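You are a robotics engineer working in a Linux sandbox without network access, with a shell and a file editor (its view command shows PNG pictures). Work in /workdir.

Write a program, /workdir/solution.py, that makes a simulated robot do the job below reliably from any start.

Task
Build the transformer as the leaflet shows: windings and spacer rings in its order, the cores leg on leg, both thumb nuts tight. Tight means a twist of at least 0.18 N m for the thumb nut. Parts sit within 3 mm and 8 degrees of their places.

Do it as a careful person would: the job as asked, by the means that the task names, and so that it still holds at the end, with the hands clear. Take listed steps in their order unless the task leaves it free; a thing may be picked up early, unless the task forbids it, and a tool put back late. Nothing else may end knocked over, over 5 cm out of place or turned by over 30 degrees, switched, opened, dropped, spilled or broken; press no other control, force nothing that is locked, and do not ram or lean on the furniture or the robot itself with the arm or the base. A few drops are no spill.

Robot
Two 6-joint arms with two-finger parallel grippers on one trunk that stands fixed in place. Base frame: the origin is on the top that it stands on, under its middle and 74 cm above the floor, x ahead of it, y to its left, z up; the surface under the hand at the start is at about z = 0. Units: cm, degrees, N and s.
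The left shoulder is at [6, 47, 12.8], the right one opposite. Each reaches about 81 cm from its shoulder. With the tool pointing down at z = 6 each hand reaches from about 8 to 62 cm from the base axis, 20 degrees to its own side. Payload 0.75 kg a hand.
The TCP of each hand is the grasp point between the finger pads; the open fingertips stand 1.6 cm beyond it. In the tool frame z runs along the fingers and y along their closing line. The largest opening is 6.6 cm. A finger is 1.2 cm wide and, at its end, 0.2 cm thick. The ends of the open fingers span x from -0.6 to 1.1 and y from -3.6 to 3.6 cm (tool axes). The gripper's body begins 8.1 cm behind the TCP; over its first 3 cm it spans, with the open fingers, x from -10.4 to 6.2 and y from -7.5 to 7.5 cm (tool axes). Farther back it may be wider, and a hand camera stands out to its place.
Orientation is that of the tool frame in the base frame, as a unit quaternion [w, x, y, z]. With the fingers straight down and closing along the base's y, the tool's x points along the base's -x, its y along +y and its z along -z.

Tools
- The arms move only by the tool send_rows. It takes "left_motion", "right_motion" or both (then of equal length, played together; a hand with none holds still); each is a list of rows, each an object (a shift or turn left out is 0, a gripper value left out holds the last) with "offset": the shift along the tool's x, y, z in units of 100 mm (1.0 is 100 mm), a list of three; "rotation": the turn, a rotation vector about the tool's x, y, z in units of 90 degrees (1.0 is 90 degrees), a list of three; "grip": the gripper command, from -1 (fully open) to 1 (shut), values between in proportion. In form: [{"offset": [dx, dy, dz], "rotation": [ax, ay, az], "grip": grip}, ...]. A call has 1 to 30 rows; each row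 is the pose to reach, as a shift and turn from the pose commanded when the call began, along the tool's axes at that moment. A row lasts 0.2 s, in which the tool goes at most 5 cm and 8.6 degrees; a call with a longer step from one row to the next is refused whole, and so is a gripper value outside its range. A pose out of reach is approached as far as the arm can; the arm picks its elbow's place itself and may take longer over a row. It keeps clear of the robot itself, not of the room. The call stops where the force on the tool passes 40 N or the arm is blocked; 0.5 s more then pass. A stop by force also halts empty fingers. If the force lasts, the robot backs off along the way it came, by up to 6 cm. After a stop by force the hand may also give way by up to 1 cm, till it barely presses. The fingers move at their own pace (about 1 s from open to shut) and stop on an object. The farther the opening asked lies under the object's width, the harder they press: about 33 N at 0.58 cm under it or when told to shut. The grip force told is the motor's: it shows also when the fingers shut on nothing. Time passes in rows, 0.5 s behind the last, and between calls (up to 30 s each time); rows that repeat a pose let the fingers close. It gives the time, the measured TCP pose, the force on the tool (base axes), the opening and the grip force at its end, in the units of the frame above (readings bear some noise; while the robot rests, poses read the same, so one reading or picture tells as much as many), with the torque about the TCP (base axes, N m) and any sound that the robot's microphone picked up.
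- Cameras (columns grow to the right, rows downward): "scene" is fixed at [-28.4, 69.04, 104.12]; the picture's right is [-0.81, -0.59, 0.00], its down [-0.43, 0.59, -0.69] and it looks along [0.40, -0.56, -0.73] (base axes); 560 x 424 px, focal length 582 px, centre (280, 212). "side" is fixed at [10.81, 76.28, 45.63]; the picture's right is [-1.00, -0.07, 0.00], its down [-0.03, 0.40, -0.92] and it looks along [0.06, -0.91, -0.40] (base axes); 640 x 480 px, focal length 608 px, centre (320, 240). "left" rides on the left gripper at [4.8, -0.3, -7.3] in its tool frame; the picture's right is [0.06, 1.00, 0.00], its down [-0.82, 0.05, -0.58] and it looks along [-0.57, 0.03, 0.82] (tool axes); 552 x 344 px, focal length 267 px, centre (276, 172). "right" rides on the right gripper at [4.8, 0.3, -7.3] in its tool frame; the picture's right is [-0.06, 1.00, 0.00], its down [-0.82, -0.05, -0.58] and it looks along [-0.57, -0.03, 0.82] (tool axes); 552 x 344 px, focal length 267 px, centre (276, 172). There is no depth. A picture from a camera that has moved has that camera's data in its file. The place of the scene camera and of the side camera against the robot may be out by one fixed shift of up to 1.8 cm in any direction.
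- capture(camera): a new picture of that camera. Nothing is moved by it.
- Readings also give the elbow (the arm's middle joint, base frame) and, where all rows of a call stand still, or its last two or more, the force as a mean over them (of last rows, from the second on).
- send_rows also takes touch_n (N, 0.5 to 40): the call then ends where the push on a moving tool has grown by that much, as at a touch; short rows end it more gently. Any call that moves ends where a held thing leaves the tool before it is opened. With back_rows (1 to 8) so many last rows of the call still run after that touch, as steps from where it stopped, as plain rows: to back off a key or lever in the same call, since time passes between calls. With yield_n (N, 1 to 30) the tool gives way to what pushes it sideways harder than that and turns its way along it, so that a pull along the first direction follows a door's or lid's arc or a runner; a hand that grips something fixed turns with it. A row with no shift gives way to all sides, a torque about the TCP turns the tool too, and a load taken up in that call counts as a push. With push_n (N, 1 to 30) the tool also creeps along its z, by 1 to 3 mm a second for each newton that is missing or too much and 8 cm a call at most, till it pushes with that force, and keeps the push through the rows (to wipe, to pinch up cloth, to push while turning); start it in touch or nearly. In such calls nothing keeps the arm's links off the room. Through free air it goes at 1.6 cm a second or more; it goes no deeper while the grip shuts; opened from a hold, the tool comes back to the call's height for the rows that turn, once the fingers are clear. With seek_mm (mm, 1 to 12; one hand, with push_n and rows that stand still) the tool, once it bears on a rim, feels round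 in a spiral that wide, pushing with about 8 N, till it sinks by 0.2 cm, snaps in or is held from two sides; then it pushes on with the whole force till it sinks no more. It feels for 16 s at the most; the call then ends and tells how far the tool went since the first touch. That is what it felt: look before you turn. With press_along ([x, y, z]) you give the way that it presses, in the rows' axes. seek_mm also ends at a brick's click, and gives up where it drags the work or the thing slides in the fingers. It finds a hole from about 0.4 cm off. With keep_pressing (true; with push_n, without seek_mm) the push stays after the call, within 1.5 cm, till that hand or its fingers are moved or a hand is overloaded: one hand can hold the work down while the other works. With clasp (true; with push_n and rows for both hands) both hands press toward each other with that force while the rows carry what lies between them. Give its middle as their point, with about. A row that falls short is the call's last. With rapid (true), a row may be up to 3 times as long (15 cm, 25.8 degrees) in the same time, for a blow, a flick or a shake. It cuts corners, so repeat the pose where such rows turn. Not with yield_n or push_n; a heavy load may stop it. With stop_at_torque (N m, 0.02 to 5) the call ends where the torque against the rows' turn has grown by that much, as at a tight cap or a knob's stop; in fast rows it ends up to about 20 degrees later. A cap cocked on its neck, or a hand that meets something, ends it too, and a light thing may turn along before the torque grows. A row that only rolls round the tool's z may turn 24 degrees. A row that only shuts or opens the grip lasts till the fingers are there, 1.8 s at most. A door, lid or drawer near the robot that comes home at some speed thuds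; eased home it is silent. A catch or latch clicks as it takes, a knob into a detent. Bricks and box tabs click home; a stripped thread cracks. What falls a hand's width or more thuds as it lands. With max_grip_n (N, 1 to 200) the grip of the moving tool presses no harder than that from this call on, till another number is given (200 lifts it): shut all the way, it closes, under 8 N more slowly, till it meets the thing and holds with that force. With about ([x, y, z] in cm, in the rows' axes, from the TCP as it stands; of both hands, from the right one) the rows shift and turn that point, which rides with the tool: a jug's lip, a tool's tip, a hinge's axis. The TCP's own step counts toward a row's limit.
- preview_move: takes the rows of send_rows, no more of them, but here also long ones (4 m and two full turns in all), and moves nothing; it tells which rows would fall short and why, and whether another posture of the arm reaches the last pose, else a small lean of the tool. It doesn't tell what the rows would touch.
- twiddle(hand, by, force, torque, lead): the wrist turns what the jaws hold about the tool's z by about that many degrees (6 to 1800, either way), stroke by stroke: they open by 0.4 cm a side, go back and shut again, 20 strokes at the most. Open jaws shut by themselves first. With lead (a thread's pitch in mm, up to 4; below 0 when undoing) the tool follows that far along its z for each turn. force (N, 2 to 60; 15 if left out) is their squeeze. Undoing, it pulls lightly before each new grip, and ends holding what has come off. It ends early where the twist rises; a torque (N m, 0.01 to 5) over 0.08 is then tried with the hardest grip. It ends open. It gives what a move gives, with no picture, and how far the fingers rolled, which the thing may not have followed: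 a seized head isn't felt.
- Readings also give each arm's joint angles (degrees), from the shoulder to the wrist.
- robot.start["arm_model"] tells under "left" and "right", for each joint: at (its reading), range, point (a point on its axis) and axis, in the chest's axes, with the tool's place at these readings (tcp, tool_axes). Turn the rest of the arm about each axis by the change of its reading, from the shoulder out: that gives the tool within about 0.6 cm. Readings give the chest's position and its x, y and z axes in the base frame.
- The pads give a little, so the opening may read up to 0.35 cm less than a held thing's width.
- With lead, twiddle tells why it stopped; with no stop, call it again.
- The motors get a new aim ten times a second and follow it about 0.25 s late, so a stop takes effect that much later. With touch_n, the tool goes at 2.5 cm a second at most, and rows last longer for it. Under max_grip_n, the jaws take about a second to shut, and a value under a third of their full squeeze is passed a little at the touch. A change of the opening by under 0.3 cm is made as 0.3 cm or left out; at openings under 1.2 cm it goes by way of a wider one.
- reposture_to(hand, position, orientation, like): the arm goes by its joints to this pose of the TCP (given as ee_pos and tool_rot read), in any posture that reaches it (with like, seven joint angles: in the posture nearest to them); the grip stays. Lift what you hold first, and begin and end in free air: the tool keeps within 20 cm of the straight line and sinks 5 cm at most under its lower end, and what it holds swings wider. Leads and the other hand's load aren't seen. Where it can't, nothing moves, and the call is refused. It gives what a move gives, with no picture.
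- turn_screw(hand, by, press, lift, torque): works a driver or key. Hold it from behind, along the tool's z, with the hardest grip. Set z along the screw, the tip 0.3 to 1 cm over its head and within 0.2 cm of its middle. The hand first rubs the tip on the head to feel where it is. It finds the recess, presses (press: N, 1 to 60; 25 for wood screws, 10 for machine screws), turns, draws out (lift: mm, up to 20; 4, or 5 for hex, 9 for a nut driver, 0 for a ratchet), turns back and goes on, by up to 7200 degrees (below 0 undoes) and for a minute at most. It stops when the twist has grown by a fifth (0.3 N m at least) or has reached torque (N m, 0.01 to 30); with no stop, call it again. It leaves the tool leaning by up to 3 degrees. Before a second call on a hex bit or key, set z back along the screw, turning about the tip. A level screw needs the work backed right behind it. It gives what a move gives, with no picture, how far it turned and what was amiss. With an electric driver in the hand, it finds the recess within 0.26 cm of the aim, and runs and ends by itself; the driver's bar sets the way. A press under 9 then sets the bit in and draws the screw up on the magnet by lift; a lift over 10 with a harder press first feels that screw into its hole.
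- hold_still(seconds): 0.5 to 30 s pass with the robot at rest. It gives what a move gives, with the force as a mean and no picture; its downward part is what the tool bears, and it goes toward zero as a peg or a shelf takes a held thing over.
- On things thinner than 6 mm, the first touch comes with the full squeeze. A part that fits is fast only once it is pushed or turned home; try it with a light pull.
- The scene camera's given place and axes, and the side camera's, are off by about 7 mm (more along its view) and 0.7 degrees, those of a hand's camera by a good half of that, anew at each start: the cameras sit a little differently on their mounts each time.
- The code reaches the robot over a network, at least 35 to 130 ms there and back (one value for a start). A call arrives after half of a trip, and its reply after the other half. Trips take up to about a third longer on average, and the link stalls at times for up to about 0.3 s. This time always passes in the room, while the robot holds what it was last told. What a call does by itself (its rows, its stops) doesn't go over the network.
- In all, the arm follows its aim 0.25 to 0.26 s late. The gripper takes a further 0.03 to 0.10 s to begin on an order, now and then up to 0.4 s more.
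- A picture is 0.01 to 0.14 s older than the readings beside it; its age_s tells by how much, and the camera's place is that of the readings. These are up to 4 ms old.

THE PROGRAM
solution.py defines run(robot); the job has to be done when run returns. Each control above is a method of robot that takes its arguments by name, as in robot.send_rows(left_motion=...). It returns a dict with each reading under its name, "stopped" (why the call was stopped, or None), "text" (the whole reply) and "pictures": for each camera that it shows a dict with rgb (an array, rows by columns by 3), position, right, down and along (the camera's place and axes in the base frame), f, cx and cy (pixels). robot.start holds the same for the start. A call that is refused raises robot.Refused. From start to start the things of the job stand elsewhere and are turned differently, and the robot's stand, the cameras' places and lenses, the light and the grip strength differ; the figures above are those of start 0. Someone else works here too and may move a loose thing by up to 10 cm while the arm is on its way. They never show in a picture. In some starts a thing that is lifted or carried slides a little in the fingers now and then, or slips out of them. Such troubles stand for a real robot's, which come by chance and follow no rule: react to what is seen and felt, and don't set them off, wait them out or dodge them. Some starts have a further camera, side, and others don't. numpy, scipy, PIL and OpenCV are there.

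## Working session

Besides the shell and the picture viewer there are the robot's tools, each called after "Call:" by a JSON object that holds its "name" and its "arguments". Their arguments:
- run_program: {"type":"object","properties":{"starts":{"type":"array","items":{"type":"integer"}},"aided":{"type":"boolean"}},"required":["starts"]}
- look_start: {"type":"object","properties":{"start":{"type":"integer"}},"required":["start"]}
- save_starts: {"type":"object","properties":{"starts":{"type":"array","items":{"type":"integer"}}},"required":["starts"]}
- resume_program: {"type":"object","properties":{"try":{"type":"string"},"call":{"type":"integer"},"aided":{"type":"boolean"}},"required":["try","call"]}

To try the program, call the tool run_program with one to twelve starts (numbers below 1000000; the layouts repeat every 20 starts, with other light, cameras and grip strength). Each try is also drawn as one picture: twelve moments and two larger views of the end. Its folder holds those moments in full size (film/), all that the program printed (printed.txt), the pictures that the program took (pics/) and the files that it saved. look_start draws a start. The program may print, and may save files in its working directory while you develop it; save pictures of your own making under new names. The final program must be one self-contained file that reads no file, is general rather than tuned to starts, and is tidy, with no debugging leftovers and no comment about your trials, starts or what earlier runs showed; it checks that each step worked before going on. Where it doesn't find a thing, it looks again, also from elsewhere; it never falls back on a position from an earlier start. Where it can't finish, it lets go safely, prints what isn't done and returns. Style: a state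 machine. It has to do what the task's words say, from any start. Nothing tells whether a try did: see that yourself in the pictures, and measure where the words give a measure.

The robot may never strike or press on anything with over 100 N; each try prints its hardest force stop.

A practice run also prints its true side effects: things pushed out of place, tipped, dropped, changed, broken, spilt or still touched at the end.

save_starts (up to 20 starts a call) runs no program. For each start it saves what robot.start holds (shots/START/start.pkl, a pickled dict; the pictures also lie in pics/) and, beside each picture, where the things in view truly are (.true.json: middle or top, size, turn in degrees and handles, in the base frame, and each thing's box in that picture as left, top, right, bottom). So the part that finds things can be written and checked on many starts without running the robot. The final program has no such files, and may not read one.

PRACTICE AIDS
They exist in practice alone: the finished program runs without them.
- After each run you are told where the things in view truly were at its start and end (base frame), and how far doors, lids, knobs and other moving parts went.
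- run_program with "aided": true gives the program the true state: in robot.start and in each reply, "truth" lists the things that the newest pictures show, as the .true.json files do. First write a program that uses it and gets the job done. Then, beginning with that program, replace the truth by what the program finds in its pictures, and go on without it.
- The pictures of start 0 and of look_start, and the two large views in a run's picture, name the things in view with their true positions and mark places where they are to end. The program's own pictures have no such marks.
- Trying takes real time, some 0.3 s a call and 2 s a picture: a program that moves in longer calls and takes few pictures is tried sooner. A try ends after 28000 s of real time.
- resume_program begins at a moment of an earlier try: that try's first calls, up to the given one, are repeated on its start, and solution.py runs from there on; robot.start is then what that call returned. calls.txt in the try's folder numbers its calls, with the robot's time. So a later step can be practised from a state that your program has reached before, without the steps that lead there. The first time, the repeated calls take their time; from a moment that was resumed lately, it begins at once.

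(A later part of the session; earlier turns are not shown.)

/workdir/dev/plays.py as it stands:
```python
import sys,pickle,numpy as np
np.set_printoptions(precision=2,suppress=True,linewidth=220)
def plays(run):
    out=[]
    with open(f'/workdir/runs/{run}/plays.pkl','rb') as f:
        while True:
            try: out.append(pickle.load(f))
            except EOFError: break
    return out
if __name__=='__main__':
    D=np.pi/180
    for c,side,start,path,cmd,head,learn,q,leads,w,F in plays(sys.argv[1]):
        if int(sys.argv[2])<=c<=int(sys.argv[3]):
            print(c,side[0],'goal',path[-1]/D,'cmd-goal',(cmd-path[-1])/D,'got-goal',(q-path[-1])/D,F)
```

Call:
{"name": "run_program", "arguments": {"starts": [101,103,109,110,112,114,115,118,120,124,131,133]}}

```text
start 101: the program ran to its end; ended at 1065 s after 633 calls; force stops 0; side effects: none; picture: runs/034_start101/film.png
truly, at the start (base frame, cm): transformer base middle [29.0, -0.3, 4.4], turned -29.0 degrees; ferrite core middle [16.7, -9.3, 1.6], turned 105.0 degrees; ferrite core middle [25.9, 17.7, 1.6], turned -76.0 degrees; coil former middle [26.9, -13.3, 2.2], turned 43.0 degrees; copper winding middle [39.5, -15.9, 0.7], turned 83.0 degrees; spacer ring middle [32.7, -24.9, 1.6], turned -90.0 degrees; taped winding middle [12.0, 8.1, 0.6], turned 105.0 degrees; spacer ring middle [32.7, -32.1, 1.6], turned -90.0 degrees; red winding middle [39.9, -24.9, 1.8], turned -90.0 degrees; clamp bar middle [17.3, -20.0, 0.5], turned -116.0 degrees; thumb nut middle [32.7, -43.1, 0.7], turned -119.0 degrees; thumb nut middle [17.8, -33.4, 0.7], turned 39.0 degrees; ribbed parts rest middle [36.3, -28.5, 0.7], turned -90.0 degrees; transformer leaflet middle [57.4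, -11.4, 13.3], turned -92.0 degrees; yellow fuse middle [34.9, 29.0, 2.6], turned -90.0 degrees; control card middle [39.3, 29.0, 3.2], turned -90.0 degrees
truly, at the end (base frame, cm): transformer base middle [29.0, -0.5, 4.4], turned -30.0 degrees; ferrite core middle [28.9, -0.5, 2.4], turned 150.0 degrees; ferrite core middle [29.0, -0.5, 5.5], turned -28.0 degrees; coil former middle [28.9, -0.5, 3.9], turned 136.0 degrees; copper winding middle [28.9, -0.5, 2.6], turned -169.0 degrees; spacer ring middle [29.0, -0.5, 4.9], turned 64.0 degrees; taped winding middle [29.0, -0.5, 4.2], turned 153.0 degrees; spacer ring middle [28.9, -0.5, 3.4], turned 61.0 degrees; red winding middle [29.0, -0.5, 5.5], turned -119.0 degrees; clamp bar middle [28.9, -0.5, 7.5], turned -30.0 degrees; thumb nut middle [33.3, -3.0, 8.6], turned -58.0 degrees; thumb nut middle [24.7, 2.0, 8.6], turned -10.0 degrees; yellow fuse middle [34.9, 29.0, 2.6], turned -90.0 degrees; orange fuse middle [30.9, 29.0, 2.6], turned -90.0 degrees; kitting block middle [32.8, 32.2, 1.4], turned -90.0 degrees; control card middle [39.3, 29.0, 3.2], turned -90.0 degrees
The transformer is built.

start 103: the program ran to its end; ended at 1109 s after 668 calls; force stops 0; side effects: none; picture: runs/034_start103/film.png
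truly, at the start (base frame, cm): transformer base middle [33.0, -14.2, 4.4], turned 18.0 degrees; ferrite core middle [45.1, 16.6, 1.6], turned 175.0 degrees; ferrite core middle [11.1, 3.1, 1.6], turned -100.0 degrees; coil former middle [32.2, 1.2, 2.2], turned -24.0 degrees; copper winding middle [21.9, -2.3, 0.7], turned -172.0 degrees; spacer ring middle [30.0, -29.2, 1.6], turned -94.0 degrees; taped winding middle [12.0, -4.5, 0.6], turned 23.0 degrees; spacer ring middle [29.5, -36.4, 1.6], turned -94.0 degrees; red winding middle [37.2, -29.6, 1.8], turned -94.0 degrees; clamp bar middle [17.6, -26.1, 0.5], turned -101.0 degrees; thumb nut middle [43.7, -44.9, 0.7], turned -114.0 degrees; thumb nut middle [18.9, -39.4, 0.7], turned -118.0 degrees; orange fuse middle [34.9, 35.4, 2.6], turned -90.0 degrees; driver card middle [39.3, 35.4, 3.2], turned -90.0 degrees; power board leaflet middle [58.2, 56.0, 13.3], turned -90.0 degrees; ribbed parts rest middle [33.3, -33.0, 0.7], turned -94.0 degrees
truly, at the end (base frame, cm): transformer base middle [32.9, -14.5, 4.4], turned 17.0 degrees; ferrite core middle [32.8, -14.5, 2.4], turned -163.0 degrees; ferrite core middle [32.9, -14.4, 5.5], turned -164.0 degrees; coil former middle [32.8, -14.5, 3.9], turned -62.0 degrees; copper winding middle [32.8, -14.4, 2.6], turned 139.0 degrees; spacer ring middle [32.9, -14.4, 4.9], turned -70.0 degrees; taped winding middle [32.8, -14.4, 4.2], turned 79.0 degrees; spacer ring middle [32.8, -14.5, 3.4], turned -83.0 degrees; red winding middle [32.9, -14.4, 5.5], turned -71.0 degrees; clamp bar middle [32.9, -14.4, 7.5], turned -163.0 degrees; thumb nut middle [28.1, -15.9, 8.6], turned -71.0 degrees; thumb nut middle [37.6, -13.0, 8.6], turned -171.0 degrees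; orange fuse middle [34.9, 35.4, 2.6], turned -90.0 degrees; orange fuse middle [30.9, 35.4, 2.6], turned -90.0 degrees; driver card middle [39.3, 35.4, 3.2], turned -90.0 degrees; long terminal block middle [26.5, 35.4, 2.4], turned -90.0 degrees
The transformer is built.

start 109: the program ran to its end; ended at 988 s after 587 calls; force stops 0; side effects: none; picture: runs/034_start109/film.png
truly, at the start (base frame, cm): transformer base middle [27.6, 3.5, 4.4], turned 115.0 degrees; ferrite core middle [17.7, 17.3, 1.6], turned 96.0 degrees; ferrite core middle [31.3, 34.7, 1.6], turned -72.0 degrees; coil former middle [19.6, 27.9, 2.2], turned -169.0 degrees; copper winding middle [11.7, 7.6, 0.7], turned -91.0 degrees; spacer ring middle [22.0, -12.8, 1.6], turned -85.0 degrees; taped winding middle [27.4, 24.8, 0.6], turned -5.0 degrees; spacer ring middle [22.6, -20.0, 1.6], turned -85.0 degrees; red winding middle [29.2, -12.3, 1.8], turned -85.0 degrees; clamp bar middle [10.1, -19.7, 0.5], turned 56.0 degrees; thumb nut middle [36.7, -27.0, 0.7], turned 149.0 degrees; thumb nut middle [13.6, -3.1, 0.7], turned 76.0 degrees; ribbed parts rest middle [25.9, -16.1, 0.7], turned -85.0 degrees; transformer leaflet middle [50.1, 7.0, 13.3], turned -92.0 degrees; orange fuse middle [25.9, 44.0, 2.6], turned -90.0 degrees; yellow fuse middle [29.9, 44.0, 2.6], turned -90.0 degrees
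truly, at the end (base frame, cm): transformer base middle [27.4, 3.6, 4.4], turned 113.0 degrees; ferrite core middle [27.4, 3.5, 2.4], turned 113.0 degrees; ferrite core middle [27.5, 3.4, 5.5], turned -66.0 degrees; coil former middle [27.4, 3.5, 3.9], turned 178.0 degrees; copper winding middle [27.5, 3.5, 2.6], turned -71.0 degrees; spacer ring middle [27.5, 3.4, 4.9], turned 21.0 degrees; taped winding middle [27.4, 3.4, 4.2], turned -29.0 degrees; spacer ring middle [27.4, 3.4, 3.4], turned 22.0 degrees; red winding middle [27.4, 3.5, 5.5], turned 25.0 degrees; clamp bar middle [27.4, 3.6, 7.5], turned 113.0 degrees; thumb nut middle [29.4, -1.0, 8.6], turned 160.0 degrees; thumb nut middle [25.4, 8.2, 8.6], turned 90.0 degrees; yellow fuse middle [29.9, 44.0, 2.6], turned -90.0 degrees; control card middle [34.3, 44.0, 3.2], turned -90.0 degrees; orange fuse middle [25.9, 44.0, 2.6], turned -90.0 degrees; orange fuse middle [29.8, 50.4, 2.6], turned -90.0 degrees
The transformer is built.

start 110: the program ran to its end; ended at 1012 s after 574 calls; force stops 0; side effects: none; picture: runs/034_start110/film.png
truly, at the start (base frame, cm): transformer base middle [29.2, -5.4, 4.4], turned 45.0 degrees; ferrite core middle [31.7, 20.1, 1.6], turned 82.0 degrees; ferrite core middle [12.3, 19.6, 1.6], turned -94.0 degrees; coil former middle [11.0, -13.9, 2.2], turned 62.0 degrees; copper winding middle [15.2, 9.5, 0.7], turned -49.0 degrees; spacer ring middle [25.7, -23.4, 1.6], turned -86.0 degrees; taped winding middle [28.2, 8.3, 0.6], turned 123.0 degrees; spacer ring middle [26.2, -30.6, 1.6], turned -86.0 degrees; red winding middle [32.9, -22.9, 1.8], turned -86.0 degrees; clamp bar middle [13.3, -23.5, 0.5], turned 50.0 degrees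; thumb nut middle [17.6, 0.1, 0.7], turned -42.0 degrees; thumb nut middle [40.4, -36.2, 0.7], turned 18.0 degrees; transformer leaflet middle [49.7, -5.3, 13.3], turned -89.0 degrees; ribbed parts rest middle [29.5, -26.7, 0.7], turned -86.0 degrees; yellow fuse middle [29.9, 34.0, 2.6], turned -90.0 degrees; orange fuse middle [25.9, 34.0, 2.6], turned -90.0 degrees
truly, at the end (base frame, cm): transformer base middle [29.1, -5.7, 4.4], turned 44.0 degrees; ferrite core middle [29.2, -5.7, 2.4], turned 45.0 degrees; ferrite core middle [29.2, -5.7, 5.5], turned -137.0 degrees; coil former middle [29.2, -5.7, 3.9], turned 27.0 degrees; copper winding middle [29.2, -5.7, 2.6], turned -140.0 degrees; spacer ring middle [29.2, -5.7, 4.9], turned -48.0 degrees; taped winding middle [29.2, -5.7, 4.2], turned 105.0 degrees; spacer ring middle [29.2, -5.7, 3.4], turned -45.0 degrees; red winding middle [29.2, -5.7, 5.5], turned 135.0 degrees; clamp bar middle [29.2, -5.6, 7.5], turned 45.0 degrees; thumb nut middle [25.6, -9.2, 8.6], turned -61.0 degrees; thumb nut middle [32.7, -2.2, 8.6], turned 52.0 degrees; orange fuse middle [29.9, 40.4, 2.6], turned -90.0 degrees; driver card middle [34.3, 40.4, 3.2], turned -90.0 degrees; yellow fuse middle [29.9, 34.0, 2.6], turned -90.0 degrees; orange fuse middle [25.9, 40.4, 2.6], turned -90.0 degrees
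The transformer is built.

start 112: the program ran to its end; ended at 1054 s after 587 calls; force stops 0; side effects: none; picture: runs/034_start112/film.png
truly, at the start (base frame, cm): transformer base middle [27.7, 4.9, 4.4], turned 6.0 degrees; ferrite core middle [16.5, -3.2, 1.6], turned 102.0 degrees; ferrite core middle [34.0, 24.5, 1.6], turned -128.0 degrees; coil former middle [23.0, 35.9, 2.2], turned -170.0 degrees; copper winding middle [39.9, 4.4, 0.7], turned 19.0 degrees; spacer ring middle [31.3, -11.2, 1.6], turned -101.0 degrees; taped winding middle [28.9, 14.9, 0.6], turned -14.0 degrees; spacer ring middle [30.0, -18.3, 1.6], turned -101.0 degrees; red winding middle [38.4, -12.6, 1.8], turned -101.0 degrees; clamp bar middle [48.2, -32.1, 0.5], turned -69.0 degrees; thumb nut middle [23.4, -25.1, 0.7], turned 109.0 degrees; yellow fuse middle [34.9, 44.0, 2.6], turned -90.0 degrees; orange fuse middle [30.9, 44.0, 2.6], turned -90.0 degrees; ribbed parts rest middle [34.2, -15.4, 0.7], turned -101.0 degrees; control card middle [39.3, 44.0, 3.2], turned -90.0 degrees; transformer leaflet middle [54.3, 7.3, 13.3], turned -90.0 degrees
truly, at the end (base frame, cm): transformer base middle [27.4, 5.0, 4.4], turned 7.0 degrees; ferrite core middle [27.4, 5.0, 2.4], turned 7.0 degrees; ferrite core middle [27.3, 5.0, 5.5], turned 7.0 degrees; coil former middle [27.3, 5.0, 3.9], turned -76.0 degrees; copper winding middle [27.4, 5.1, 2.6], turned -162.0 degrees; spacer ring middle [27.3, 5.0, 4.9], turned -84.0 degrees; taped winding middle [27.4, 5.0, 4.2], turned 53.0 degrees; spacer ring middle [27.3, 5.0, 3.4], turned -83.0 degrees; red winding middle [27.3, 5.1, 5.5], turned -81.0 degrees; clamp bar middle [27.4, 5.1, 7.5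], turned 6.0 degrees; thumb nut middle [22.4, 4.4, 8.6], turned 119.0 degrees; thumb nut middle [32.4, 5.6, 8.6], turned -135.0 degrees; yellow fuse middle [34.9, 44.0, 2.6], turned -90.0 degrees; orange fuse middle [30.9, 44.0, 2.6], turned -90.0 degrees; control card middle [39.3, 44.0, 3.2], turned -90.0 degrees; short terminal block middle [26.5, 44.0, 2.4], turned -90.0 degrees
The transformer is built.

start 114: the program ran to its end; ended at 1008 s after 576 calls; force stops 0; side effects: none; picture: runs/034_start114/film.png
truly, at the start (base frame, cm): 
truly, at the end (base frame, cm): transformer base middle [29.9, -0.3, 4.4], turned 122.0 degrees; ferrite core middle [29.9, -0.3, 2.4], turned -58.0 degrees; ferrite core middle [30.0, -0.3, 5.5], turned -58.0 degrees; coil former middle [30.0, -0.3, 3.9], turned 16.0 degrees; copper winding middle [29.9, -0.3, 2.6], turned 166.0 degrees; spacer ring middle [30.0, -0.3, 4.9], turned 31.0 degrees; taped winding middle [30.0, -0.3, 4.2], turned 127.0 degrees; spacer ring middle [30.0, -0.3, 3.4], turned 27.0 degrees; red winding middle [30.0, -0.3, 5.5], turned -150.0 degrees; clamp bar middle [29.9, -0.2, 7.5], turned -58.0 degrees; thumb nut middle [27.2, 4.0, 8.6], turned -43.0 degrees; thumb nut middle [32.6, -4.5, 8.6], turned 67.0 degrees; yellow fuse middle [29.9, 34.0, 2.6], turned -90.0 degrees; control card middle [34.3, 34.0, 3.2], turned -90.0 degrees; orange fuse middle [25.9, 34.0, 2.6], turned -90.0 degrees; kitting block middle [27.8, 37.2, 1.4], turned -90.0 degrees
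The transformer is built.

start 115: the program ran to its end; ended at 987 s after 569 calls; force stops 0; side effects: none; picture: runs/034_start115/film.png
truly, at the start (base frame, cm): transformer base middle [26.2, -6.7, 4.4], turned -107.0 degrees; ferrite core middle [27.2, 6.4, 1.6], turned -173.0 degrees; ferrite core middle [29.9, 13.8, 1.6], turned -72.0 degrees; coil former middle [40.0, 3.1, 2.2], turned 85.0 degrees; copper winding middle [11.1, 3.9, 0.7], turned -142.0 degrees; spacer ring middle [29.3, -20.0, 1.6], turned -89.0 degrees; taped winding middle [42.1, 16.3, 0.6], turned 77.0 degrees; spacer ring middle [29.5, -27.2, 1.6], turned -89.0 degrees; red winding middle [36.5, -19.9, 1.8], turned -89.0 degrees; clamp bar middle [24.8, -45.6, 0.5], turned 11.0 degrees; thumb nut middle [36.9, -37.1, 0.7], turned -100.0 degrees; thumb nut middle [39.7, -7.9, 0.7], turned -41.0 degrees; ribbed parts rest middle [33.0, -23.5, 0.7], turned -89.0 degrees; transformer leaflet middle [56.2, -9.0, 13.3], turned -89.0 degrees; yellow fuse middle [34.9, 34.0, 2.6], turned -90.0 degrees; orange fuse middle [30.9, 34.0, 2.6], turned -90.0 degrees
truly, at the end (base frame, cm): transformer base middle [26.1, -6.8, 4.4], turned -110.0 degrees; ferrite core middle [26.1, -6.9, 2.4], turned -110.0 degrees; ferrite core middle [26.1, -6.9, 5.5], turned -110.0 degrees; coil former middle [26.2, -6.9, 3.9], turned 25.0 degrees; copper winding middle [26.2, -6.9, 2.6], turned -123.0 degrees; spacer ring middle [26.1, -6.9, 4.9], turned -20.0 degrees; taped winding middle [26.2, -7.0, 4.2], turned 44.0 degrees; spacer ring middle [26.2, -7.0, 3.4], turned -17.0 degrees; red winding middle [26.1, -6.9, 5.5], turned -20.0 degrees; clamp bar middle [26.1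, -6.8, 7.5], turned 70.0 degrees; thumb nut middle [27.8, -2.1, 8.6], turned -53.0 degrees; thumb nut middle [24.4, -11.5, 8.6], turned -125.0 degrees; orange fuse middle [34.9, 40.4, 2.6], turned -90.0 degrees; orange fuse middle [30.9, 40.4, 2.6], turned -90.0 degrees; yellow fuse middle [34.9, 34.0, 2.6], turned -90.0 degrees; driver card middle [39.3, 40.4, 3.2], turned -90.0 degrees
The transformer is built.

start 118: the program ran to its end; ended at 1006 s after 579 calls; force stops 0; side effects: none; picture: runs/034_start118/film.png
truly, at the start (base frame, cm): 
truly, at the end (base frame, cm): transformer base middle [32.8, -0.9, 4.4], turned -6.0 degrees; ferrite core middle [32.8, -0.8, 2.4], turned -6.0 degrees; ferrite core middle [32.8, -0.8, 5.5], turned -7.0 degrees; coil former middle [32.7, -0.8, 3.9], turned 63.0 degrees; copper winding middle [32.8, -0.8, 2.6], turned 95.0 degrees; spacer ring middle [32.7, -0.8, 4.9], turned -94.0 degrees; taped winding middle [32.8, -0.8, 4.2], turned -53.0 degrees; spacer ring middle [32.7, -0.8, 3.4], turned -95.0 degrees; red winding middle [32.7, -0.8, 5.5], turned 86.0 degrees; clamp bar middle [32.8, -0.8, 7.5], turned 175.0 degrees; thumb nut middle [37.8, -1.3, 8.6], turned -105.0 degrees; thumb nut middle [27.8, -0.4, 8.6], turned -138.0 degrees; orange fuse middle [30.9, 44.0, 2.6], turned -90.0 degrees; yellow fuse middle [34.9, 44.0, 2.6], turned -90.0 degrees; control card middle [39.3, 44.0, 3.2], turned -90.0 degrees; short terminal block middle [26.5, 44.0, 2.4], turned -90.0 degrees
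The transformer is built.

start 120: the program ran to its end; ended at 1034 s after 599 calls; force stops 0; side effects: none; picture: runs/034_start120/film.png
truly, at the start (base frame, cm): 
truly, at the end (base frame, cm): transformer base middle [30.1, 2.9, 4.4], turned -77.0 degrees; ferrite core middle [30.1, 2.9, 2.4], turned 103.0 degrees; ferrite core middle [30.1, 2.9, 5.5], turned -77.0 degrees; coil former middle [30.1, 2.9, 3.9], turned -103.0 degrees; copper winding middle [30.1, 2.8, 2.6], turned 19.0 degrees; spacer ring middle [30.0, 2.8, 4.9], turned -151.0 degrees; taped winding middle [30.1, 2.9, 4.2], turned 63.0 degrees; spacer ring middle [30.1, 2.9, 3.4], turned 14.0 degrees; red winding middle [30.1, 2.8, 5.5], turned -165.0 degrees; clamp bar middle [30.1, 2.9, 7.5], turned 103.0 degrees; thumb nut middle [31.2, -2.0, 8.6], turned -96.0 degrees; thumb nut middle [28.9, 7.7, 8.6], turned 155.0 degrees; yellow fuse middle [34.9, 44.0, 2.6], turned -90.0 degrees; orange fuse middle [30.9, 44.0, 2.6], turned -90.0 degrees; control card middle [39.3, 44.0, 3.2], turned -90.0 degrees; short terminal block middle [26.5, 44.0, 2.4], turned -90.0 degrees
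The transformer is built.

start 124: the program ran to its end; ended at 1061 s after 611 calls; force stops 0; side effects: none; picture: runs/034_start124/film.png
truly, at the start (base frame, cm): 
truly, at the end (base frame, cm): transformer base middle [15.7, 3.5, 4.4], turned 22.0 degrees; ferrite core middle [15.8, 3.6, 2.4], turned 22.0 degrees; ferrite core middle [15.8, 3.5, 5.5], turned -158.0 degrees; coil former middle [15.8, 3.5, 3.9], turned -80.0 degrees; copper winding middle [15.9, 3.5, 2.6], turned 102.0 degrees; spacer ring middle [15.7, 3.6, 4.9], turned -68.0 degrees; taped winding middle [15.8, 3.5, 4.2], turned 70.0 degrees; spacer ring middle [15.8, 3.5, 3.4], turned -70.0 degrees; red winding middle [15.7, 3.6, 5.5], turned 112.0 degrees; clamp bar middle [15.8, 3.6, 7.5], turned -158.0 degrees; thumb nut middle [11.1, 1.7, 8.6], turned -124.0 degrees; thumb nut middle [20.4, 5.4, 8.6], turned 22.0 degrees; yellow fuse middle [29.9, 44.0, 2.6], turned -90.0 degrees; control card middle [34.3, 44.0, 3.2], turned -90.0 degrees; orange fuse middle [25.9, 44.0, 2.6], turned -90.0 degrees; orange fuse middle [29.8, 50.4, 2.6], turned -90.0 degrees
The transformer is built.

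start 131: the program ran to its end; ended at 1019 s after 571 calls; force stops 0; side effects: none; picture: runs/034_start131/film.png
truly, at the start (base frame, cm): 
truly, at the end (base frame, cm): transformer base middle [6.4, 23.2, 4.4], turned -88.0 degrees; ferrite core middle [6.5, 23.3, 2.4], turned -88.0 degrees; ferrite core middle [6.5, 23.3, 5.5], turned -89.0 degrees; coil former middle [6.5, 23.3, 3.9], turned -174.0 degrees; copper winding middle [6.5, 23.4, 2.6], turned -21.0 degrees; spacer ring middle [6.5, 23.3, 3.4], turned 176.0 degrees; taped winding middle [6.5, 23.3, 4.2], turned 22.0 degrees; spacer ring middle [6.5, 23.3, 4.9], turned 16.0 degrees; red winding middle [6.5, 23.3, 5.5], turned -105.0 degrees; clamp bar middle [6.4, 23.3, 7.5], turned -88.0 degrees; thumb nut middle [6.3, 28.2, 8.6], turned 11.0 degrees; thumb nut middle [6.6, 18.2, 8.6], turned 101.0 degrees; yellow fuse middle [34.9, 44.0, 2.6], turned -90.0 degrees; orange fuse middle [30.9, 44.0, 2.6], turned -90.0 degrees; control card middle [39.3, 44.0, 3.2], turned -90.0 degrees; short terminal block middle [26.5, 44.0, 2.4], turned -90.0 degrees
The transformer is built.

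start 133: the program ran to its end; ended at 1033 s after 592 calls; force stops 0; side effects: none; picture: runs/034_start133/film.png
truly, at the start (base frame, cm): 
truly, at the end (base frame, cm): transformer base middle [37.6, -4.4, 4.4], turned -8.0 degrees; ferrite core middle [37.6, -4.3, 2.4], turned 172.0 degrees; ferrite core middle [37.5, -4.3, 5.5], turned -8.0 degrees; coil former middle [37.5, -4.3, 3.9], turned 129.0 degrees; copper winding middle [37.5, -4.3, 2.6], turned -175.0 degrees; spacer ring middle [37.5, -4.3, 4.9], turned -99.0 degrees; taped winding middle [37.5, -4.4, 4.2], turned -137.0 degrees; spacer ring middle [37.5, -4.3, 3.4], turned -96.0 degrees; red winding middle [37.5, -4.3, 5.5], turned 83.0 degrees; clamp bar middle [37.6, -4.3, 7.5], turned 172.0 degrees; thumb nut middle [32.6, -3.7, 8.6], turned 132.0 degrees; thumb nut middle [42.5, -5.1, 8.6], turned -141.0 degrees; orange fuse middle [35.9, 40.4, 2.6], turned -90.0 degrees; orange fuse middle [39.9, 40.4, 2.6], turned -90.0 degrees; orange fuse middle [35.9, 34.0, 2.6], turned -90.0 degrees; long terminal block middle [31.5, 40.4, 2.4], turned -90.0 degrees
The transformer is built.
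```

```bash
cd /workdir; rm -f runs/*/s/[0-9][0-9].pkl; dev/sumup 034; python3 dev/aims.py 034
```

```text
=== 034_start101 base [29.8  -0.22] tight 0.29 0.29 
db(spacer ring) db(spacer ring) db(spacer ring) db(thumb nut) 
=== 034_start103 base [ 33.3  -13.76] tight 0.28 0.25 
db(lower core) insp(copper winding) [TROUBLE the right arm was stopped on its way] insp(taped winding) insp(thumb nut) 
=== 034_start109 base [28.17  3.62] tight 0.27 0.29 

=== 034_start110 base [29.54 -5.89] tight 0.30 0.26 
insp(copper winding) 
=== 034_start112 base [27.63  5.05] tight 0.28 0.28 
[TROUBLE the fingers missed the lower core] insp(lower core) 
=== 034_start114 base [30.07 -0.05] tight 0.30 0.28 

=== 034_start115 base [26.19 -6.74] tight 0.29 0.28 

=== 034_start118 base [33.   -0.92] tight 0.28 0.29 
[TROUBLE the fingers missed the lower core] insp(lower core) 
=== 034_start120 base [30.14  2.33] tight 0.29 0.25 

=== 034_start124 base [15.75  3.92] tight 0.30 0.28 
db(spacer ring) db(spacer ring) [TROUBLE the fingers missed the taped winding] insp(taped winding) 
=== 034_start131 base [ 6.78 23.1 ] tight 0.30 0.28 

=== 034_start133 base [39.74 -1.12] tight 0.31 0.29 
db(spacer ring) 
36.3 034_start110 upper core left  1.4 pitch -10 8 lower
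36.5 034_start112 spacer ring right  0.1 pitch 0 t 4 lower
36.7 034_start133 coil former left  1.2 pitch -10 6 lower
36.9 034_start133 copper winding left  1.2 pitch -10 3 lower
37.6 034_start133 thumb nut right  0.0 pitch 0 t 10 start_nut
38.5 034_start112 spacer ring right  0.1 pitch 0 t 5 lower
38.5 034_start112 red winding right  0.1 pitch 0 t 3 lower
41.3 034_start118 thumb nut right  0.0 pitch 0 t 2 start_nut
0 22 0 fail 0 calls 0.0
22 27 0 fail 0 calls 0.0
27 35 0 fail 0 calls 0.0
35 50 21 fail 0 calls 6.9
50 70 61 fail 7 calls 6.2
70 90 30 fail 0 calls 4.9
90 200 28 fail 1 calls 6.4
{'upper core': (12, 0), 'spacer ring': (30, 6), 'coil former': (12, 0), 'copper winding': (12, 0), 'thumb nut': (25, 1), 'red winding': (12, 0), 'clamp bar': (12, 0), 'lower core': (13, 1), 'taped winding': (12, 0)}
```

```bash
cd /workdir && for s in 103 112 118 124; do echo "=== $s"; grep -n -B14 -A14 TROUBLE runs/034_start$s/log.txt | cut -c1-220; done
```

```text
=== 103
185-[187] check
186- base 0.85 278 [-0.02 -0.03  0.01  0.05 -0.35  0.07]
187- check spacer ring 0.78 53 col 1.00 [-0.01 -0.07  0.11  0.04 -0.08 -0.  ]
188-[190] choose
189-PLAN taped winding right cost 0.1 pitch 0 tilt 0 True 6.4 [12.28 -4.37  0.55] [ 33.26 -13.86   3.57] 0
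190-[190] approach
191- close 0.90 0.90 [-0.07  0.09  0.06  0.08  0.04  0.08]
192-[192] pick
193-   s [-0.13  0.08 -0.37  0.21  0.3   0.41] [ 0.    0.48  0.    0.42 -0.44 -0.62]
194-   s [ 0.02  0.02  0.13  0.23 -0.33 -0.34] [ 0.   -0.17  0.    0.    0.    0.34]
195-   s [-0.1  -0.03 -0.09  0.04  0.02  0.06] [ 0.   0.   0.   0.3  0.  -0.2]
196-   s [-0.11 -0.03 -0.1   0.1   0.12 -0.2 ] [0.   0.   0.   0.31 0.   0.  ]
197- pick [-0.09 -0.03 -0.1 ] width 4.03 force 23.0 -0.3
198-   ! right  stopped in row 5 (right hand): the held thing left the tool; the commanded pose is now the measured one []
199:TROUBLE the right arm was stopped on its way
200-[199] recover
201-[201] search
202- level? 0.49 0.50 10
203- heap [12.22 -4.34  1.71] 0.49
204-[207] search_all
205- level? 0.67 0.67 6
206- heap [12.22 -4.34  1.71] 0.67
207- heap [35.8 30.   0.9] 0.66
208- heap [ 19.4 -39.    0.9] 0.15
209- heap [ 44.4 -44.2   0.9] 0.00
210-[240] inspect
211- lies 0.84 [12.26 -4.22  0.55] tilt 2 low -0.01 False
212-[246] choose
213-PLAN taped winding right cost 0.1 pitch 0 tilt 0 True 6.4 [12.26 -4.22  0.55] [ 33.26 -13.86   3.57] 0
=== 112
10-look right [24.06 -3.85 23.39] [np.float64(0.99)]
11-look right [23.37  1.62 21.47] [np.float64(0.98)]
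12-look right [22.56 -1.41 20.59] [np.float64(0.99)]
13-[54] stock
14-errors [array([-0.1 , -0.82,  0.72,  0.88, -0.68, -1.61,  0.03, -0.03,  0.03, -0.05, -0.06,  0.13, -0.07]), array([-1.29, -0.63,  0.45,  3.52,  0.3 ,  1.2 , -0.  ,  0.  ,  0.01,  0.02, -0.06, -0.17, -0.08])] base [27.
15-[('lower core', [16.3, -3.0, 0.0]), ('upper core', [34.0, 24.7, 0.0]), ('spacer ring', [31.2, -11.0, 1.4]), ('spacer ring', [29.7, -18.1, 1.4]), ('thumb nut', [23.1, -25.0, 0.0]), ('copper winding', [39.8, 4.5, 0.0]),
16-[54] choose
17-PLAN lower core left cost 0.1 pitch 0 tilt 0 True 4.4 [16.31 -3.02  1.54] [27.63  5.05  0.8 ] 0
18-[54] approach
19- close 0.91 0.99 [-0.04 -0.19  0.04 -0.11 -0.44  0.16]
20-[58] pick
21-   s [-0.13 -0.02 -0.36 -0.1   0.19  0.16] [ 0.    0.    0.72  0.37 -1.01  0.  ]
22-   s [-0.12  0.03  0.03  0.24  0.07 -0.26] [ 0.    0.    0.    0.31  0.   -0.36]
23- pick [0.1  0.06 0.03] width 0.0 force 18.7 1.1
24:TROUBLE the fingers missed the lower core
25-[62] recover
26-[64] search
27- heap [26.05 -4.77  1.56] 0.89
28-[71] inspect
29- base 1.00 303 [ 0.05 -0.02  0.01 -0.07 -0.04 -0.09]
30- base 0.99 265 [ 0.1  -0.02  0.05 -0.22 -0.05 -0.02]
31- base 0.98 290 [ 0.04  0.07  0.1  -0.   -0.19 -0.13]
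32- lies 0.95 [26.04 -4.74  1.54] tilt 0 low 0.10 False
33-[77] choose
34-PLAN lower core right cost 0.1 pitch 0 tilt 0 True 4.4 [26.04 -4.74  1.54] [27.7   5.07  0.8 ] 0
35-[77] approach
36- close 0.86 0.99 [ 0.   -0.02  0.12 -0.07  0.2   0.04]
37-[79] pick
38-   s [ 0.05 -0.09 -0.44  0.01 -0.09  0.07] [ 0.    0.52  0.   -0.23  0.    0.  ]
=== 118
10-look left [28.34  7.04 23.39] [np.float64(0.95)]
11-look left [33.08  4.21 21.47] [np.float64(0.98)]
12-look left [31.19  6.71 20.59] [np.float64(0.97)]
13-[55] stock
14-errors [array([ 1.75,  2.43, -1.76, -5.99,  1.32,  7.13, -0.06,  0.01, -0.03,  0.03, -0.11,  0.29,  0.13]), array([ 1.13,  0.96, -0.7 , -3.53,  0.06,  0.39, -0.06, -0.  , -0.02,  0.  , -0.03, -0.15,  0.09])] base [33.
15-[('lower core', [15.3, 33.6, 0.0]), ('upper core', [35.1, 34.3, 0.0]), ('spacer ring', [32.2, -19.3, 1.4]), ('thumb nut', [20.2, -24.7, 0.0]), ('spacer ring', [31.9, -12.0, 1.4]), ('coil former', [33.8, 17.1, 0.0]), (
16-[55] choose
17-PLAN lower core left cost 0.1 pitch 0 tilt 0 True 4.4 [15.3  33.63  1.54] [33.   -0.92  0.8 ] 0
18-[55] approach
19- close 0.68 0.97 [ 0.07  0.11  0.41  0.02 -0.48 -0.39]
20-[57] pick
21-   s [-0.04 -0.12 -0.54 -0.15  0.1  -0.18] [ 0.36  1.85  0.    0.   -1.13  0.18]
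22-   s [-0.1   0.06  0.09 -0.56 -0.3  -0.14] [ 0.17 -0.34  0.    0.    0.43  0.  ]
23- pick [0.03 0.05 0.01] width 0.0 force 18.9 -0.9
24:TROUBLE the fingers missed the lower core
25-[61] recover
26-[63] search
27- heap [10.53 29.18  1.91] 0.97
28-[70] inspect
29- lies 0.66 [10.28 28.63  1.54] tilt 1 low 0.25 False
30-[76] choose
31-PLAN lower core left cost 0.2 pitch 0 tilt 0 True 4.4 [10.28 28.63  1.54] [33.   -0.92  0.8 ] 0
32-[76] approach
33- close 0.78 0.95 [ 0.   -0.08  0.43 -0.03  0.32  0.27]
34-[79] pick
35-   s [-0.15 -0.06 -0.41 -0.03 -0.2  -0.26] [ 0.48  1.24  0.    0.   -0.69  0.22]
36-   s [-0.13 -0.1   0.08 -0.76 -0.05 -0.32] [ 0.44 -0.29  0.    0.    0.    0.  ]
37-   s [ 0.03  0.05 -0.1  -0.37  0.24 -0.09] [-0.14  0.27  0.    0.    0.   -0.23]
38- pick [ 0.06  0.01 -0.01] width 2.07 force 25.9 3.0
=== 124
192- lowered [-0.05 -0.01 -0.04 -0.01  0.37 -0.06] 1.3
193-[187] check
194- base 0.90 275 [-0.07  0.01  0.11  0.09  0.1   0.06]
195- check spacer ring 0.96 49 col 1.00 [ 0.03 -0.07  0.06  0.26  0.   -0.  ]
196-[190] choose
197-PLAN taped winding left cost 0.1 pitch 0 tilt 0 True 6.4 [15.65 17.04  0.55] [15.85  3.76  3.57] 0
198-[190] approach
199- close 0.95 0.95 [ 0.05 -0.15 -0.05 -0.21  0.02 -0.09]
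200-[193] pick
201-   s [ 0.05 -0.08 -0.51 -0.23  0.16 -0.39] [ 0.    0.91  0.    0.   -0.76 -0.4 ]
202-   s [ 0.04 -0.01  0.12 -0.44  0.1  -0.42] [ 0.   -0.2   0.    0.    0.   -0.44]
203-   s [ 0.03  0.08 -0.06 -0.13  0.01 -0.19] [ 0.   0.   0.  -0.2  0.   0. ]
204-   s [-0.09  0.08 -0.04 -0.11  0.42  0.08] [0.   0.   0.   0.23 0.25 0.  ]
205- pick [ 0.05  0.08 -0.03] width 0.0 force 0.1 0.3
206:TROUBLE the fingers missed the taped winding
207-[199] recover
208-[201] search
209- level? 0.63 0.39 10
210- heap [22.25 22.62  0.49] 0.63
211- heap [20.6 -6.   0.9] 0.00
212-[207] inspect
213- lies 0.93 [22.39 22.75  0.55] tilt 1 low -0.19 False
214-[213] choose
215-PLAN taped winding left cost 0.1 pitch 0 tilt 0 True 6.4 [22.39 22.75  0.55] [15.85  3.76  3.57] 0
216-[213] approach
217- close 0.95 0.95 [-0.01  0.08 -0.13  0.22  0.   -0.01]
218-[215] pick
219-   s [-0.11 -0.   -0.51 -0.15  0.07 -0.19] [ 0.18  0.98  0.    0.   -0.42  0.  ]
220- pick [-0.01 -0.04  0.14] width 4.01 force 19.4 1.7
```

```bash
cd /workdir && cat src/g_bench.py src/g_lost.py | grep -v '#DEV'
```

```text
# ---------------------------------------------------------------- what stands where

class Thing:
    """A loose part. On the ribbed rest, the x of its place runs along the ribs."""

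    def __init__(self, shape, place, view=None):
        self.shape, self.on_rest, self.inspected = shape, False, False
        if shape.reversible and place[2, 2] < 0:
            place = place @ shape.over
        if lean(place) < 6 * DEG:
            self.on_rest = abs(place[2, 3] - REST_TOP) < 0.4 and shape in RINGS and view is not None
            yaw = rib_direction(view, place[:3, 3]) if self.on_rest else yaw_of(place)
            place = pose(rot_z(yaw) @ (np.eye(3) if place[2, 2] > 0 else DOWN), place[:3, 3])
        elif shape.is_round:
            place = place @ pose(rot_z(math.atan2(place[2, 1], place[2, 0])))
        gap = shape.lowest(place) - REST_TOP * self.on_rest
        self.place = shifted(place, -UP * gap * (gap < 0.4))

    @property
    def middle(self):
        return apply(self.place, self.shape.middle)

    def take_as(self, shape):
        """One core is the other one turned over."""
        if shape in CORES and self.shape in CORES and shape is not self.shape:
            self.shape, self.place = shape, self.place @ shape.over


def standing(sighting):
    """The thing in a sighting that stands upright on the bench or on the rest."""
    seen = seen_at(sighting)
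    z = REST_TOP if seen[2, 3] > REST_TOP / 2 and sighting.shape in (RED, SPACER) else 0.0
    place = pose(rot_z(yaw_of(seen)), along_sight(sighting.view, seen[:3, 3], z))
    return Thing(sighting.shape, place, sighting.view)


def along_sight(view, point, z):
    """The point at height z that lies on the line of sight to another."""
    ray = point - view.camera[:3, 3]
    return point + ray * (z - point[2]) / ray[2]


def rib_direction(view, middle):
    x, y = np.mgrid[-4.5:4.5:0.1, -4.5:4.5:0.1]
    pixels = view.project(apply(inv(view.camera), np.dstack([x, y, 0 * x]) + middle))
    along_x, along_y = np.gradient(cv2.GaussianBlur(np.log(sample(view.image, pixels).mean(2) + 10), (0, 0), 1))
    used = (grown(view.shows(pixels), -3) > 0) & (np.abs(np.hypot(x, y) - 3.6) < 0.9)
    slope = (along_x + 1j * along_y)[used]
    return np.angle(np.sum(slope ** 2 / (np.abs(slope) + 0.02))) / 2 + math.pi / 2


def candidates(views, shape, z, bench):
    """Sightings of a part that stands at height z, gathered by place."""
    found, groups = [s for view in views for s in part_sightings(view, shape, z, bench.may_hold)], []
    for sighting in sorted(found, key=lambda s: -s.score):
        near = [group for group in groups if apart(seen_at(group[0]), seen_at(sighting)) < 2.5]
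        if near:
            near[0].append(sighting)
        else:
            groups.append([sighting])
    return groups


def merit(group):
    return 0.8 * group[0].score + 0.2 * (group[1].score if len(group) > 1 else 0.4)


def take_stock(views, base, bench):
    """Gives each part of the leaflet the place that suits it best."""
    groups = [group for shape in dict.fromkeys(LEAFLET_ORDER)
              for group in candidates(views, shape, REST_TOP * (shape in (RED, SPACER)), bench)
              if merit(group) > 0.4 and BASE.outside(*(inv(base) @ seen_at(group[0]))[:2, 3]) > 0.5]
    cores = [[group for group in groups if group[0].shape is shape] for shape in CORES]
    pairs = [pair for pair in itertools.product(*cores) if apart(seen_at(pair[0][0]), seen_at(pair[1][0])) > 2.5]
    best_pair = list(max(pairs, key=lambda pair: merit(pair[0]) + merit(pair[1]), default=()))
    chosen, wanted = [], list(LEAFLET_ORDER)
    for group in best_pair + sorted(groups, key=merit, reverse=True):
        if group[0].shape in wanted and all(apart(seen_at(group[0]), seen_at(other[0])) > 2.5 for other in chosen):
            wanted.remove(group[0].shape)
            chosen.append(group)
    return chosen


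def cells(points):
    index = np.rint((points[..., :2] - GRID[0, 0]) / CELL).astype(int)
    index = np.clip(index, 0, np.array(GRID.shape[:2]) - 1)
    return index[..., 0], index[..., 1]


def distances(place):
    return np.hypot(GRID[..., 0] - place[0], GRID[..., 1] - place[1])


def footprint(shape, place):
    """How far each cell of the grid lies outside a shape."""
    local = (GRID - place[:2, 3]) @ place[:2, :2]
    return shape.outside(local[..., 0], local[..., 1])


def top_of(shape, place):
    """The cells of the grid around a shape, and the height of its top there."""
    corners = apply(place, [(x, y, z) for x in (-shape.length, shape.length) for y in (-shape.width, shape.width)
                            for z in (0, shape.height)])
    window = tuple(slice(index.min(), index.max() + 1) for index in cells(corners))
    eye = pose(DOWN, place[:3, 3] * (1, 1, 0) + UP * 1000)
    rays = apply(inv(eye), np.dstack([GRID[window], 0 * GRID[window][..., 0]]).reshape(-1, 3)) / 1000
    return window, np.maximum(1000 - shape.cast(inv(eye) @ place, rays)[0], 0).reshape(GRID[window].shape[:2])


def bare_in(views):
    """The cells of the grid in which one of these pictures shows the bare bench."""
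    tops = [from_above(view, view.colours['bench'], 0) for view in views]
    return np.any([seen & (cv2.blur(top, (3, 3)) > 0.5) for top, seen in tops], axis=0)


def patch_sizes(mask):
    """For each cell of a mask, the area of the patch that it belongs to."""
    _, labels, sizes, _ = cv2.connectedComponentsWithStats(mask.astype(np.uint8))
    return sizes[labels, cv2.CC_STAT_AREA] * (labels > 0) * CELL ** 2


class Bench:
    """A height map of everything that the hands have to keep clear of."""

    LEAFLET_SLOPE, CLUTTER, WALL = 2.9, 6.0, 60.0
    MAST = [((0, 0), 3.3, 10.0), ((-1, 0), 2.3, WALL), ((-5, 0), 3.0, WALL)]

    def __init__(self, views):
        self.floor = self.rest = self.over_base = self.over_studs = np.zeros(GRID.shape[:2], bool)
        self.base = self.heights = self.tight = self.near = self.loose = None
        self.widen(bare_in(views))

    def widen(self, bare):
        sizes = patch_sizes(self.floor | grown(grown(self.floor | bare, -2), 2))
        self.floor = sizes == sizes.max()

    @property
    def foot(self):
        """Where the bare bench ends ahead, for each y. The leaflets lean back from there."""
        return BENCH_X[-1 - self.floor[::-1].argmax(0)] - np.where(self.floor.any(0), 0.5, 99)

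    def may_hold(self, shape, place):
        """A part lies amid bare bench, or on the rest that does."""
        on_rest, circle = place[2, 3] > 0, np.linspace(0, 2 * math.pi, 40, endpoint=False)
        around = [np.c_[np.cos(circle) * (shape.length + gap), np.sin(circle) * (shape.width + gap), 0 * circle]
                  for gap in ((3, 4.5) if on_rest else (1.5, 2.5))]
        bare = self.floor[cells(apply(place, np.vstack(around)))].mean()
        return bare > (0.2 if on_rest else 0.62) and place[0, 3] < self.foot[cells(place[:3, 3])[1]]

    def credit(self, shape, place):
        """How likely a pose is for a stray part: borne by something, and on or amid bench that was bare at first."""
        at = cells(apply(place, shape.points))
        bare = (self.floor | self.rest & (GRID[..., 0] < self.foot))[at].mean()
        bearer = STUD_TOP if self.over_base[at].any() else REST_TOP * self.rest[at].any()
        return (max(ramp(bare, 0.0, 0.6), 0.8 if self.may_hold(shape, levelled(place)) else 0.3)
                * max(ramp(shape.lowest(place) - bearer, 1.3, 0.5), 0.3))

    def account_for(self, base, things):
        """What the base and the parts cover or hide is bench too, once they are gone."""
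        self.floor |= footprint(BASE, base) < 1.5
        for thing in things:
            self.floor |= (footprint(thing.shape, thing.place) < 1.5) & (thing.place[2, 2] == 1)
        self.floor |= patch_sizes(~self.floor) < 4
        self.rest = np.any([distances(t.place[:2, 3]) < 13 for t in things if t.on_rest] + [self.rest], axis=0)

    def raise_map(self, base, scene, shoulders, margin):
        heights = np.where(self.floor, 0.0, np.where(self.rest, 0.5, self.CLUTTER))
        heights = np.where(GRID[..., 0] > self.foot, self.LEAFLET_SLOPE * (GRID[..., 0] - self.foot), heights)
        heights[~self.floor & ((GRID[..., 0] > 58) | (np.abs(GRID[..., 1]) > 54) & (GRID[..., 0] > 18))] = self.WALL
        for place, radius, height in self.MAST + [(shoulder, 8, 18.0) for shoulder in shoulders]:
            heights = np.maximum(heights, (distances(place) < radius) * height)
        for shape, place in scene:
            window, top = top_of(shape, place)
            heights[window] = np.maximum(heights[window], top)
        self.base, self.over_base, self.heights = base, footprint(BASE, base) < 0.8, heights.astype(np.float32)
        self.over_studs = np.any([distances(apply(base, (x, 0, 0))) < 1.3 for x in (-STUD_X, STUD_X)], axis=0)
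        self.tight, self.near, self.loose = [
            cv2.dilate(self.heights, cv2.getStructuringElement(cv2.MORPH_ELLIPSE, (2 * round(by / CELL) + 1,) * 2))
            for by in (margin, 1.0, 1.4)]

    def risk(self, points):
        """0 where points keep well clear, up to 1 where they come close, and infinite where they touch."""
        at, z = cells(points), np.maximum(points[:, 2], 0.55)
        if (z < self.tight[at]).any():
            return math.inf
        tops = self.loose[at]
        return float((z < tops).any()) / 2 + float(((z < tops + 1.5) & (tops > 3)).any()) / 2


# ---------------------------------------------------------------- finding a part that has fallen

Location = collections.namedtuple('Location', 'score place sighting')
CAMERA_SLOP = np.linalg.inv(info(0.08, 0.08, 0.08, 0.5, 0.5, 0.5))


def heaps(views, shape, bench, scene):
    """Spots where the pictures agree on the part's colour and nothing known has it, with their strength."""
    size, layers, levels = min(shape.width, 1.4) / CELL, [], (0.9, 2.5, 4.5, 6.5, 9)
    possible = grown(bench.floor | bench.rest, 8) > 0
    likenesses = [view.colours[shape.colour] * (1 - grown(np.any(
        [view.hidden] + [view.covered(other, at) for other, at in view.among(scene)
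                         if other.colour == shape.colour and apart(view.camera @ at, bench.base) > 6], axis=0), 3))
                  for view in views]
    for z in levels:
        tops = [from_above(view, likeness.astype(np.float32), z) for view, likeness in zip(views, likenesses)]
        mean = (sum(top * seen for top, seen in tops) / (sum(seen for _, seen in tops) + 0.3)).astype(np.float32)
        blob = cv2.GaussianBlur(mean, (0, 0), size) - cv2.GaussianBlur(mean, (0, 0), 2.5 * size)
        layers.append(blob * possible * ((bench.loose > z - 1.8) & bench.over_base | (z < 2)))
    best, level = np.max(layers, axis=0), np.argmax(layers, axis=0)
    found = np.argwhere((best > 0.03) & (best == cv2.dilate(best, np.ones((21, 21), np.uint8))))
    return [(best[a, b], np.r_[GRID[a, b], levels[level[a, b]]]) for a, b in found]


def likely_spots(views, shape, bench, scene, near, done):
    """Where to try a lost part's middle: where it seems to stand upright, then where its colour heaps up."""
    groups = [group for z in (0.0, REST_TOP)[:1 + shape.is_round] for group in candidates(views, shape, z, bench)]
    spots = [apply(seen_at(group[0]), shape.middle) for group in sorted(groups, key=merit, reverse=True)
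             if merit(group) > 0.5]
    spots += [spot for _, spot in sorted(heaps(views, shape, bench, scene),
                                         key=lambda heap: -heap[0] / (20 + flat(heap[1] - near)))]
    fresh = []
    for spot in spots:
        if all(np.linalg.norm((spot - other) * (1, 1, 0.7)) > 1.5 for other in done + fresh):
            fresh.append(spot)
    return fresh


@functools.lru_cache(None)
def orientations(shape):
    """The ways in which a part may have come to lie."""
    if shape.is_round:
        return [rot_z(yaw) @ rot_y(tilt) for tilt in np.arange(0, 91 if shape.reversible else 181, 15) * DEG
                for yaw in np.linspace(0, 2 * math.pi, 1 + round(22 * math.sin(tilt)), endpoint=False)]
    faces = [np.eye(3), rot_x(90 * DEG)] + [DOWN, rot_y(90 * DEG)] * (shape is not BAR)
    leans = [np.eye(3)] + [turn(side * 22 * DEG) for turn in (rot_x, rot_y) for side in (-1, 1)]
    return [rot_z(yaw) @ tilt @ face for face in faces for tilt in leans
            for yaw in np.arange(0, 360 if face is faces[1] and shape is not BAR else 180, 40 / shape.length) * DEG]


def fit_to_all(views, shape, place, scene):
    """Fits one pose of a part to pictures from several sides."""
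    others, size = [view.among(scene) for view in views], 1 / shape.length
    for shift, turn, reaches in ((1.0, 25 * size, (4, 2.5, 2)), (0.3, 12 * size, (3, 2)), (0.1, 3 * size, (2.5, 2))):
        starts = [inv(view.camera) @ place for view in views]
        if shift > 0.2:
            starts = [view.slide(shape, [T], math.ceil(shift * view.f / max(T[2, 3], 8)), near)[0]
                      for view, T, near in zip(views, starts, others)]
        fits = [view.fit(shape, T, info(*[shift] * 3, *[turn] * 3), near, reaches)
                for view, T, near in zip(views, starts, others)]
        weights = [fit.support ** 4 * fit.information @ np.linalg.inv(np.eye(6) + CAMERA_SLOP @ fit.information)
                   for fit in fits]
        pull = sum(W @ untwist(inv(place) @ view.camera @ fit.pose) for W, view, fit in zip(weights, views, fits))
        place = place @ twist(np.linalg.solve(sum(weights) + info(2, 2, 2, 30, 30, 30), pull))
    return weigh(shape, place, [judge(view, shape, fit, near) for view, fit, near in zip(views, fits, others)])


def weigh(shape, place, sightings):
    amounts = np.array([s.fit.amount for s in sightings])
    score = (amounts / (amounts.sum() + 1e-9)) @ [s.score for s in sightings] * ramp(amounts.sum(), 10, 50)
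    return Location(score * ramp(shape.lowest(place), -1.5, -0.4), place, max(sightings, key=lambda s: s.score))


def level_if_alike(views, shape, found, scene):
    """A part that seems to lean a little is taken to lie level, if the pictures bear that out nearly as well."""
    if found.place is None or not 3 * DEG < lean(found.place) < 25 * DEG:
        return found
    axis = np.cross(found.place[:3, 2], UP) * np.sign(found.place[2, 2])
    place = turned(found.place, rot(axis / np.linalg.norm(axis) * lean(found.place)), shape.middle)
    level = weigh(shape, place, [sight_part(view, shape, place, 0, 0.3, view.among(scene)) for view in views])
    return level if level.score > 0.93 * found.score else found


def neighbours(middle, shape, scene):
    """What of a scene is near enough to hide some of a part."""
    return [(other, place) for other, place in scene if flat(place[:3, 3] - middle) < other.length + shape.length + 4]


def locate(views, shape, middle, scene):
    """The pose of a part whose middle is near this point, in whatever way it lies."""
    scene = neighbours(middle, shape, scene)
    ball = middle + shape.length * np.vstack([np.eye(3), -np.eye(3)])
    shown = [(view.shows(view.project(apply(inv(view.camera), ball))).mean()
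              - 0.01 * flat(view.camera[:3, 3] - middle), view) for view in views]
    views = [view for share, view in sorted(shown, key=lambda item: -item[0])[:4] if share > 0.3]
    guesses = []
    for view in views[:2]:
        eye, others = inv(view.camera), view.among(scene)
        starts = [eye @ pose(R, middle - R @ shape.middle) for R in orientations(shape)]
        starts = view.slide(shape, starts, math.ceil(max(1.3, 0.6 * shape.length) * view.f / apply(eye, middle)[2]))
        fits = [view.fit(shape, T, info(1, 1, 1, 12, 12, 12), others, (4, 2.5, 2)) for T in starts[:12]]
        sightings = sorted([judge(view, shape, fit, others) for fit in fits], key=lambda s: -s.score)
        guesses += [seen_at(s) for k, s in enumerate(sightings) if s.score > 0.12 and
                    not any(same_way(shape, s.fit.pose, better.fit.pose) for better in sightings[:k])][:4]
    twins = [apply(place, other.middle) for other, place in scene if other.colour == shape.colour]
    found = [fit_to_all(views, shape, guess, scene) for guess in guesses]
    best = max([location for location in found
                if all(np.linalg.norm(apply(location.place, shape.middle) - twin) > 1 for twin in twins)],
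               key=lambda location: location.score, default=Location(0, None, None))
    return level_if_alike(views, shape, best, scene)


def same_way(shape, A, B, by=8 * DEG):
    """Whether two poses of a part have the same look, but for their places."""
    R = A[:3, :3].T @ B[:3, :3]
    return ((abs(R[2, 2]) if shape.reversible else R[2, 2]) > math.cos(by)
            and (shape.is_round or abs(R[0, 0]) > math.cos(by)))
```

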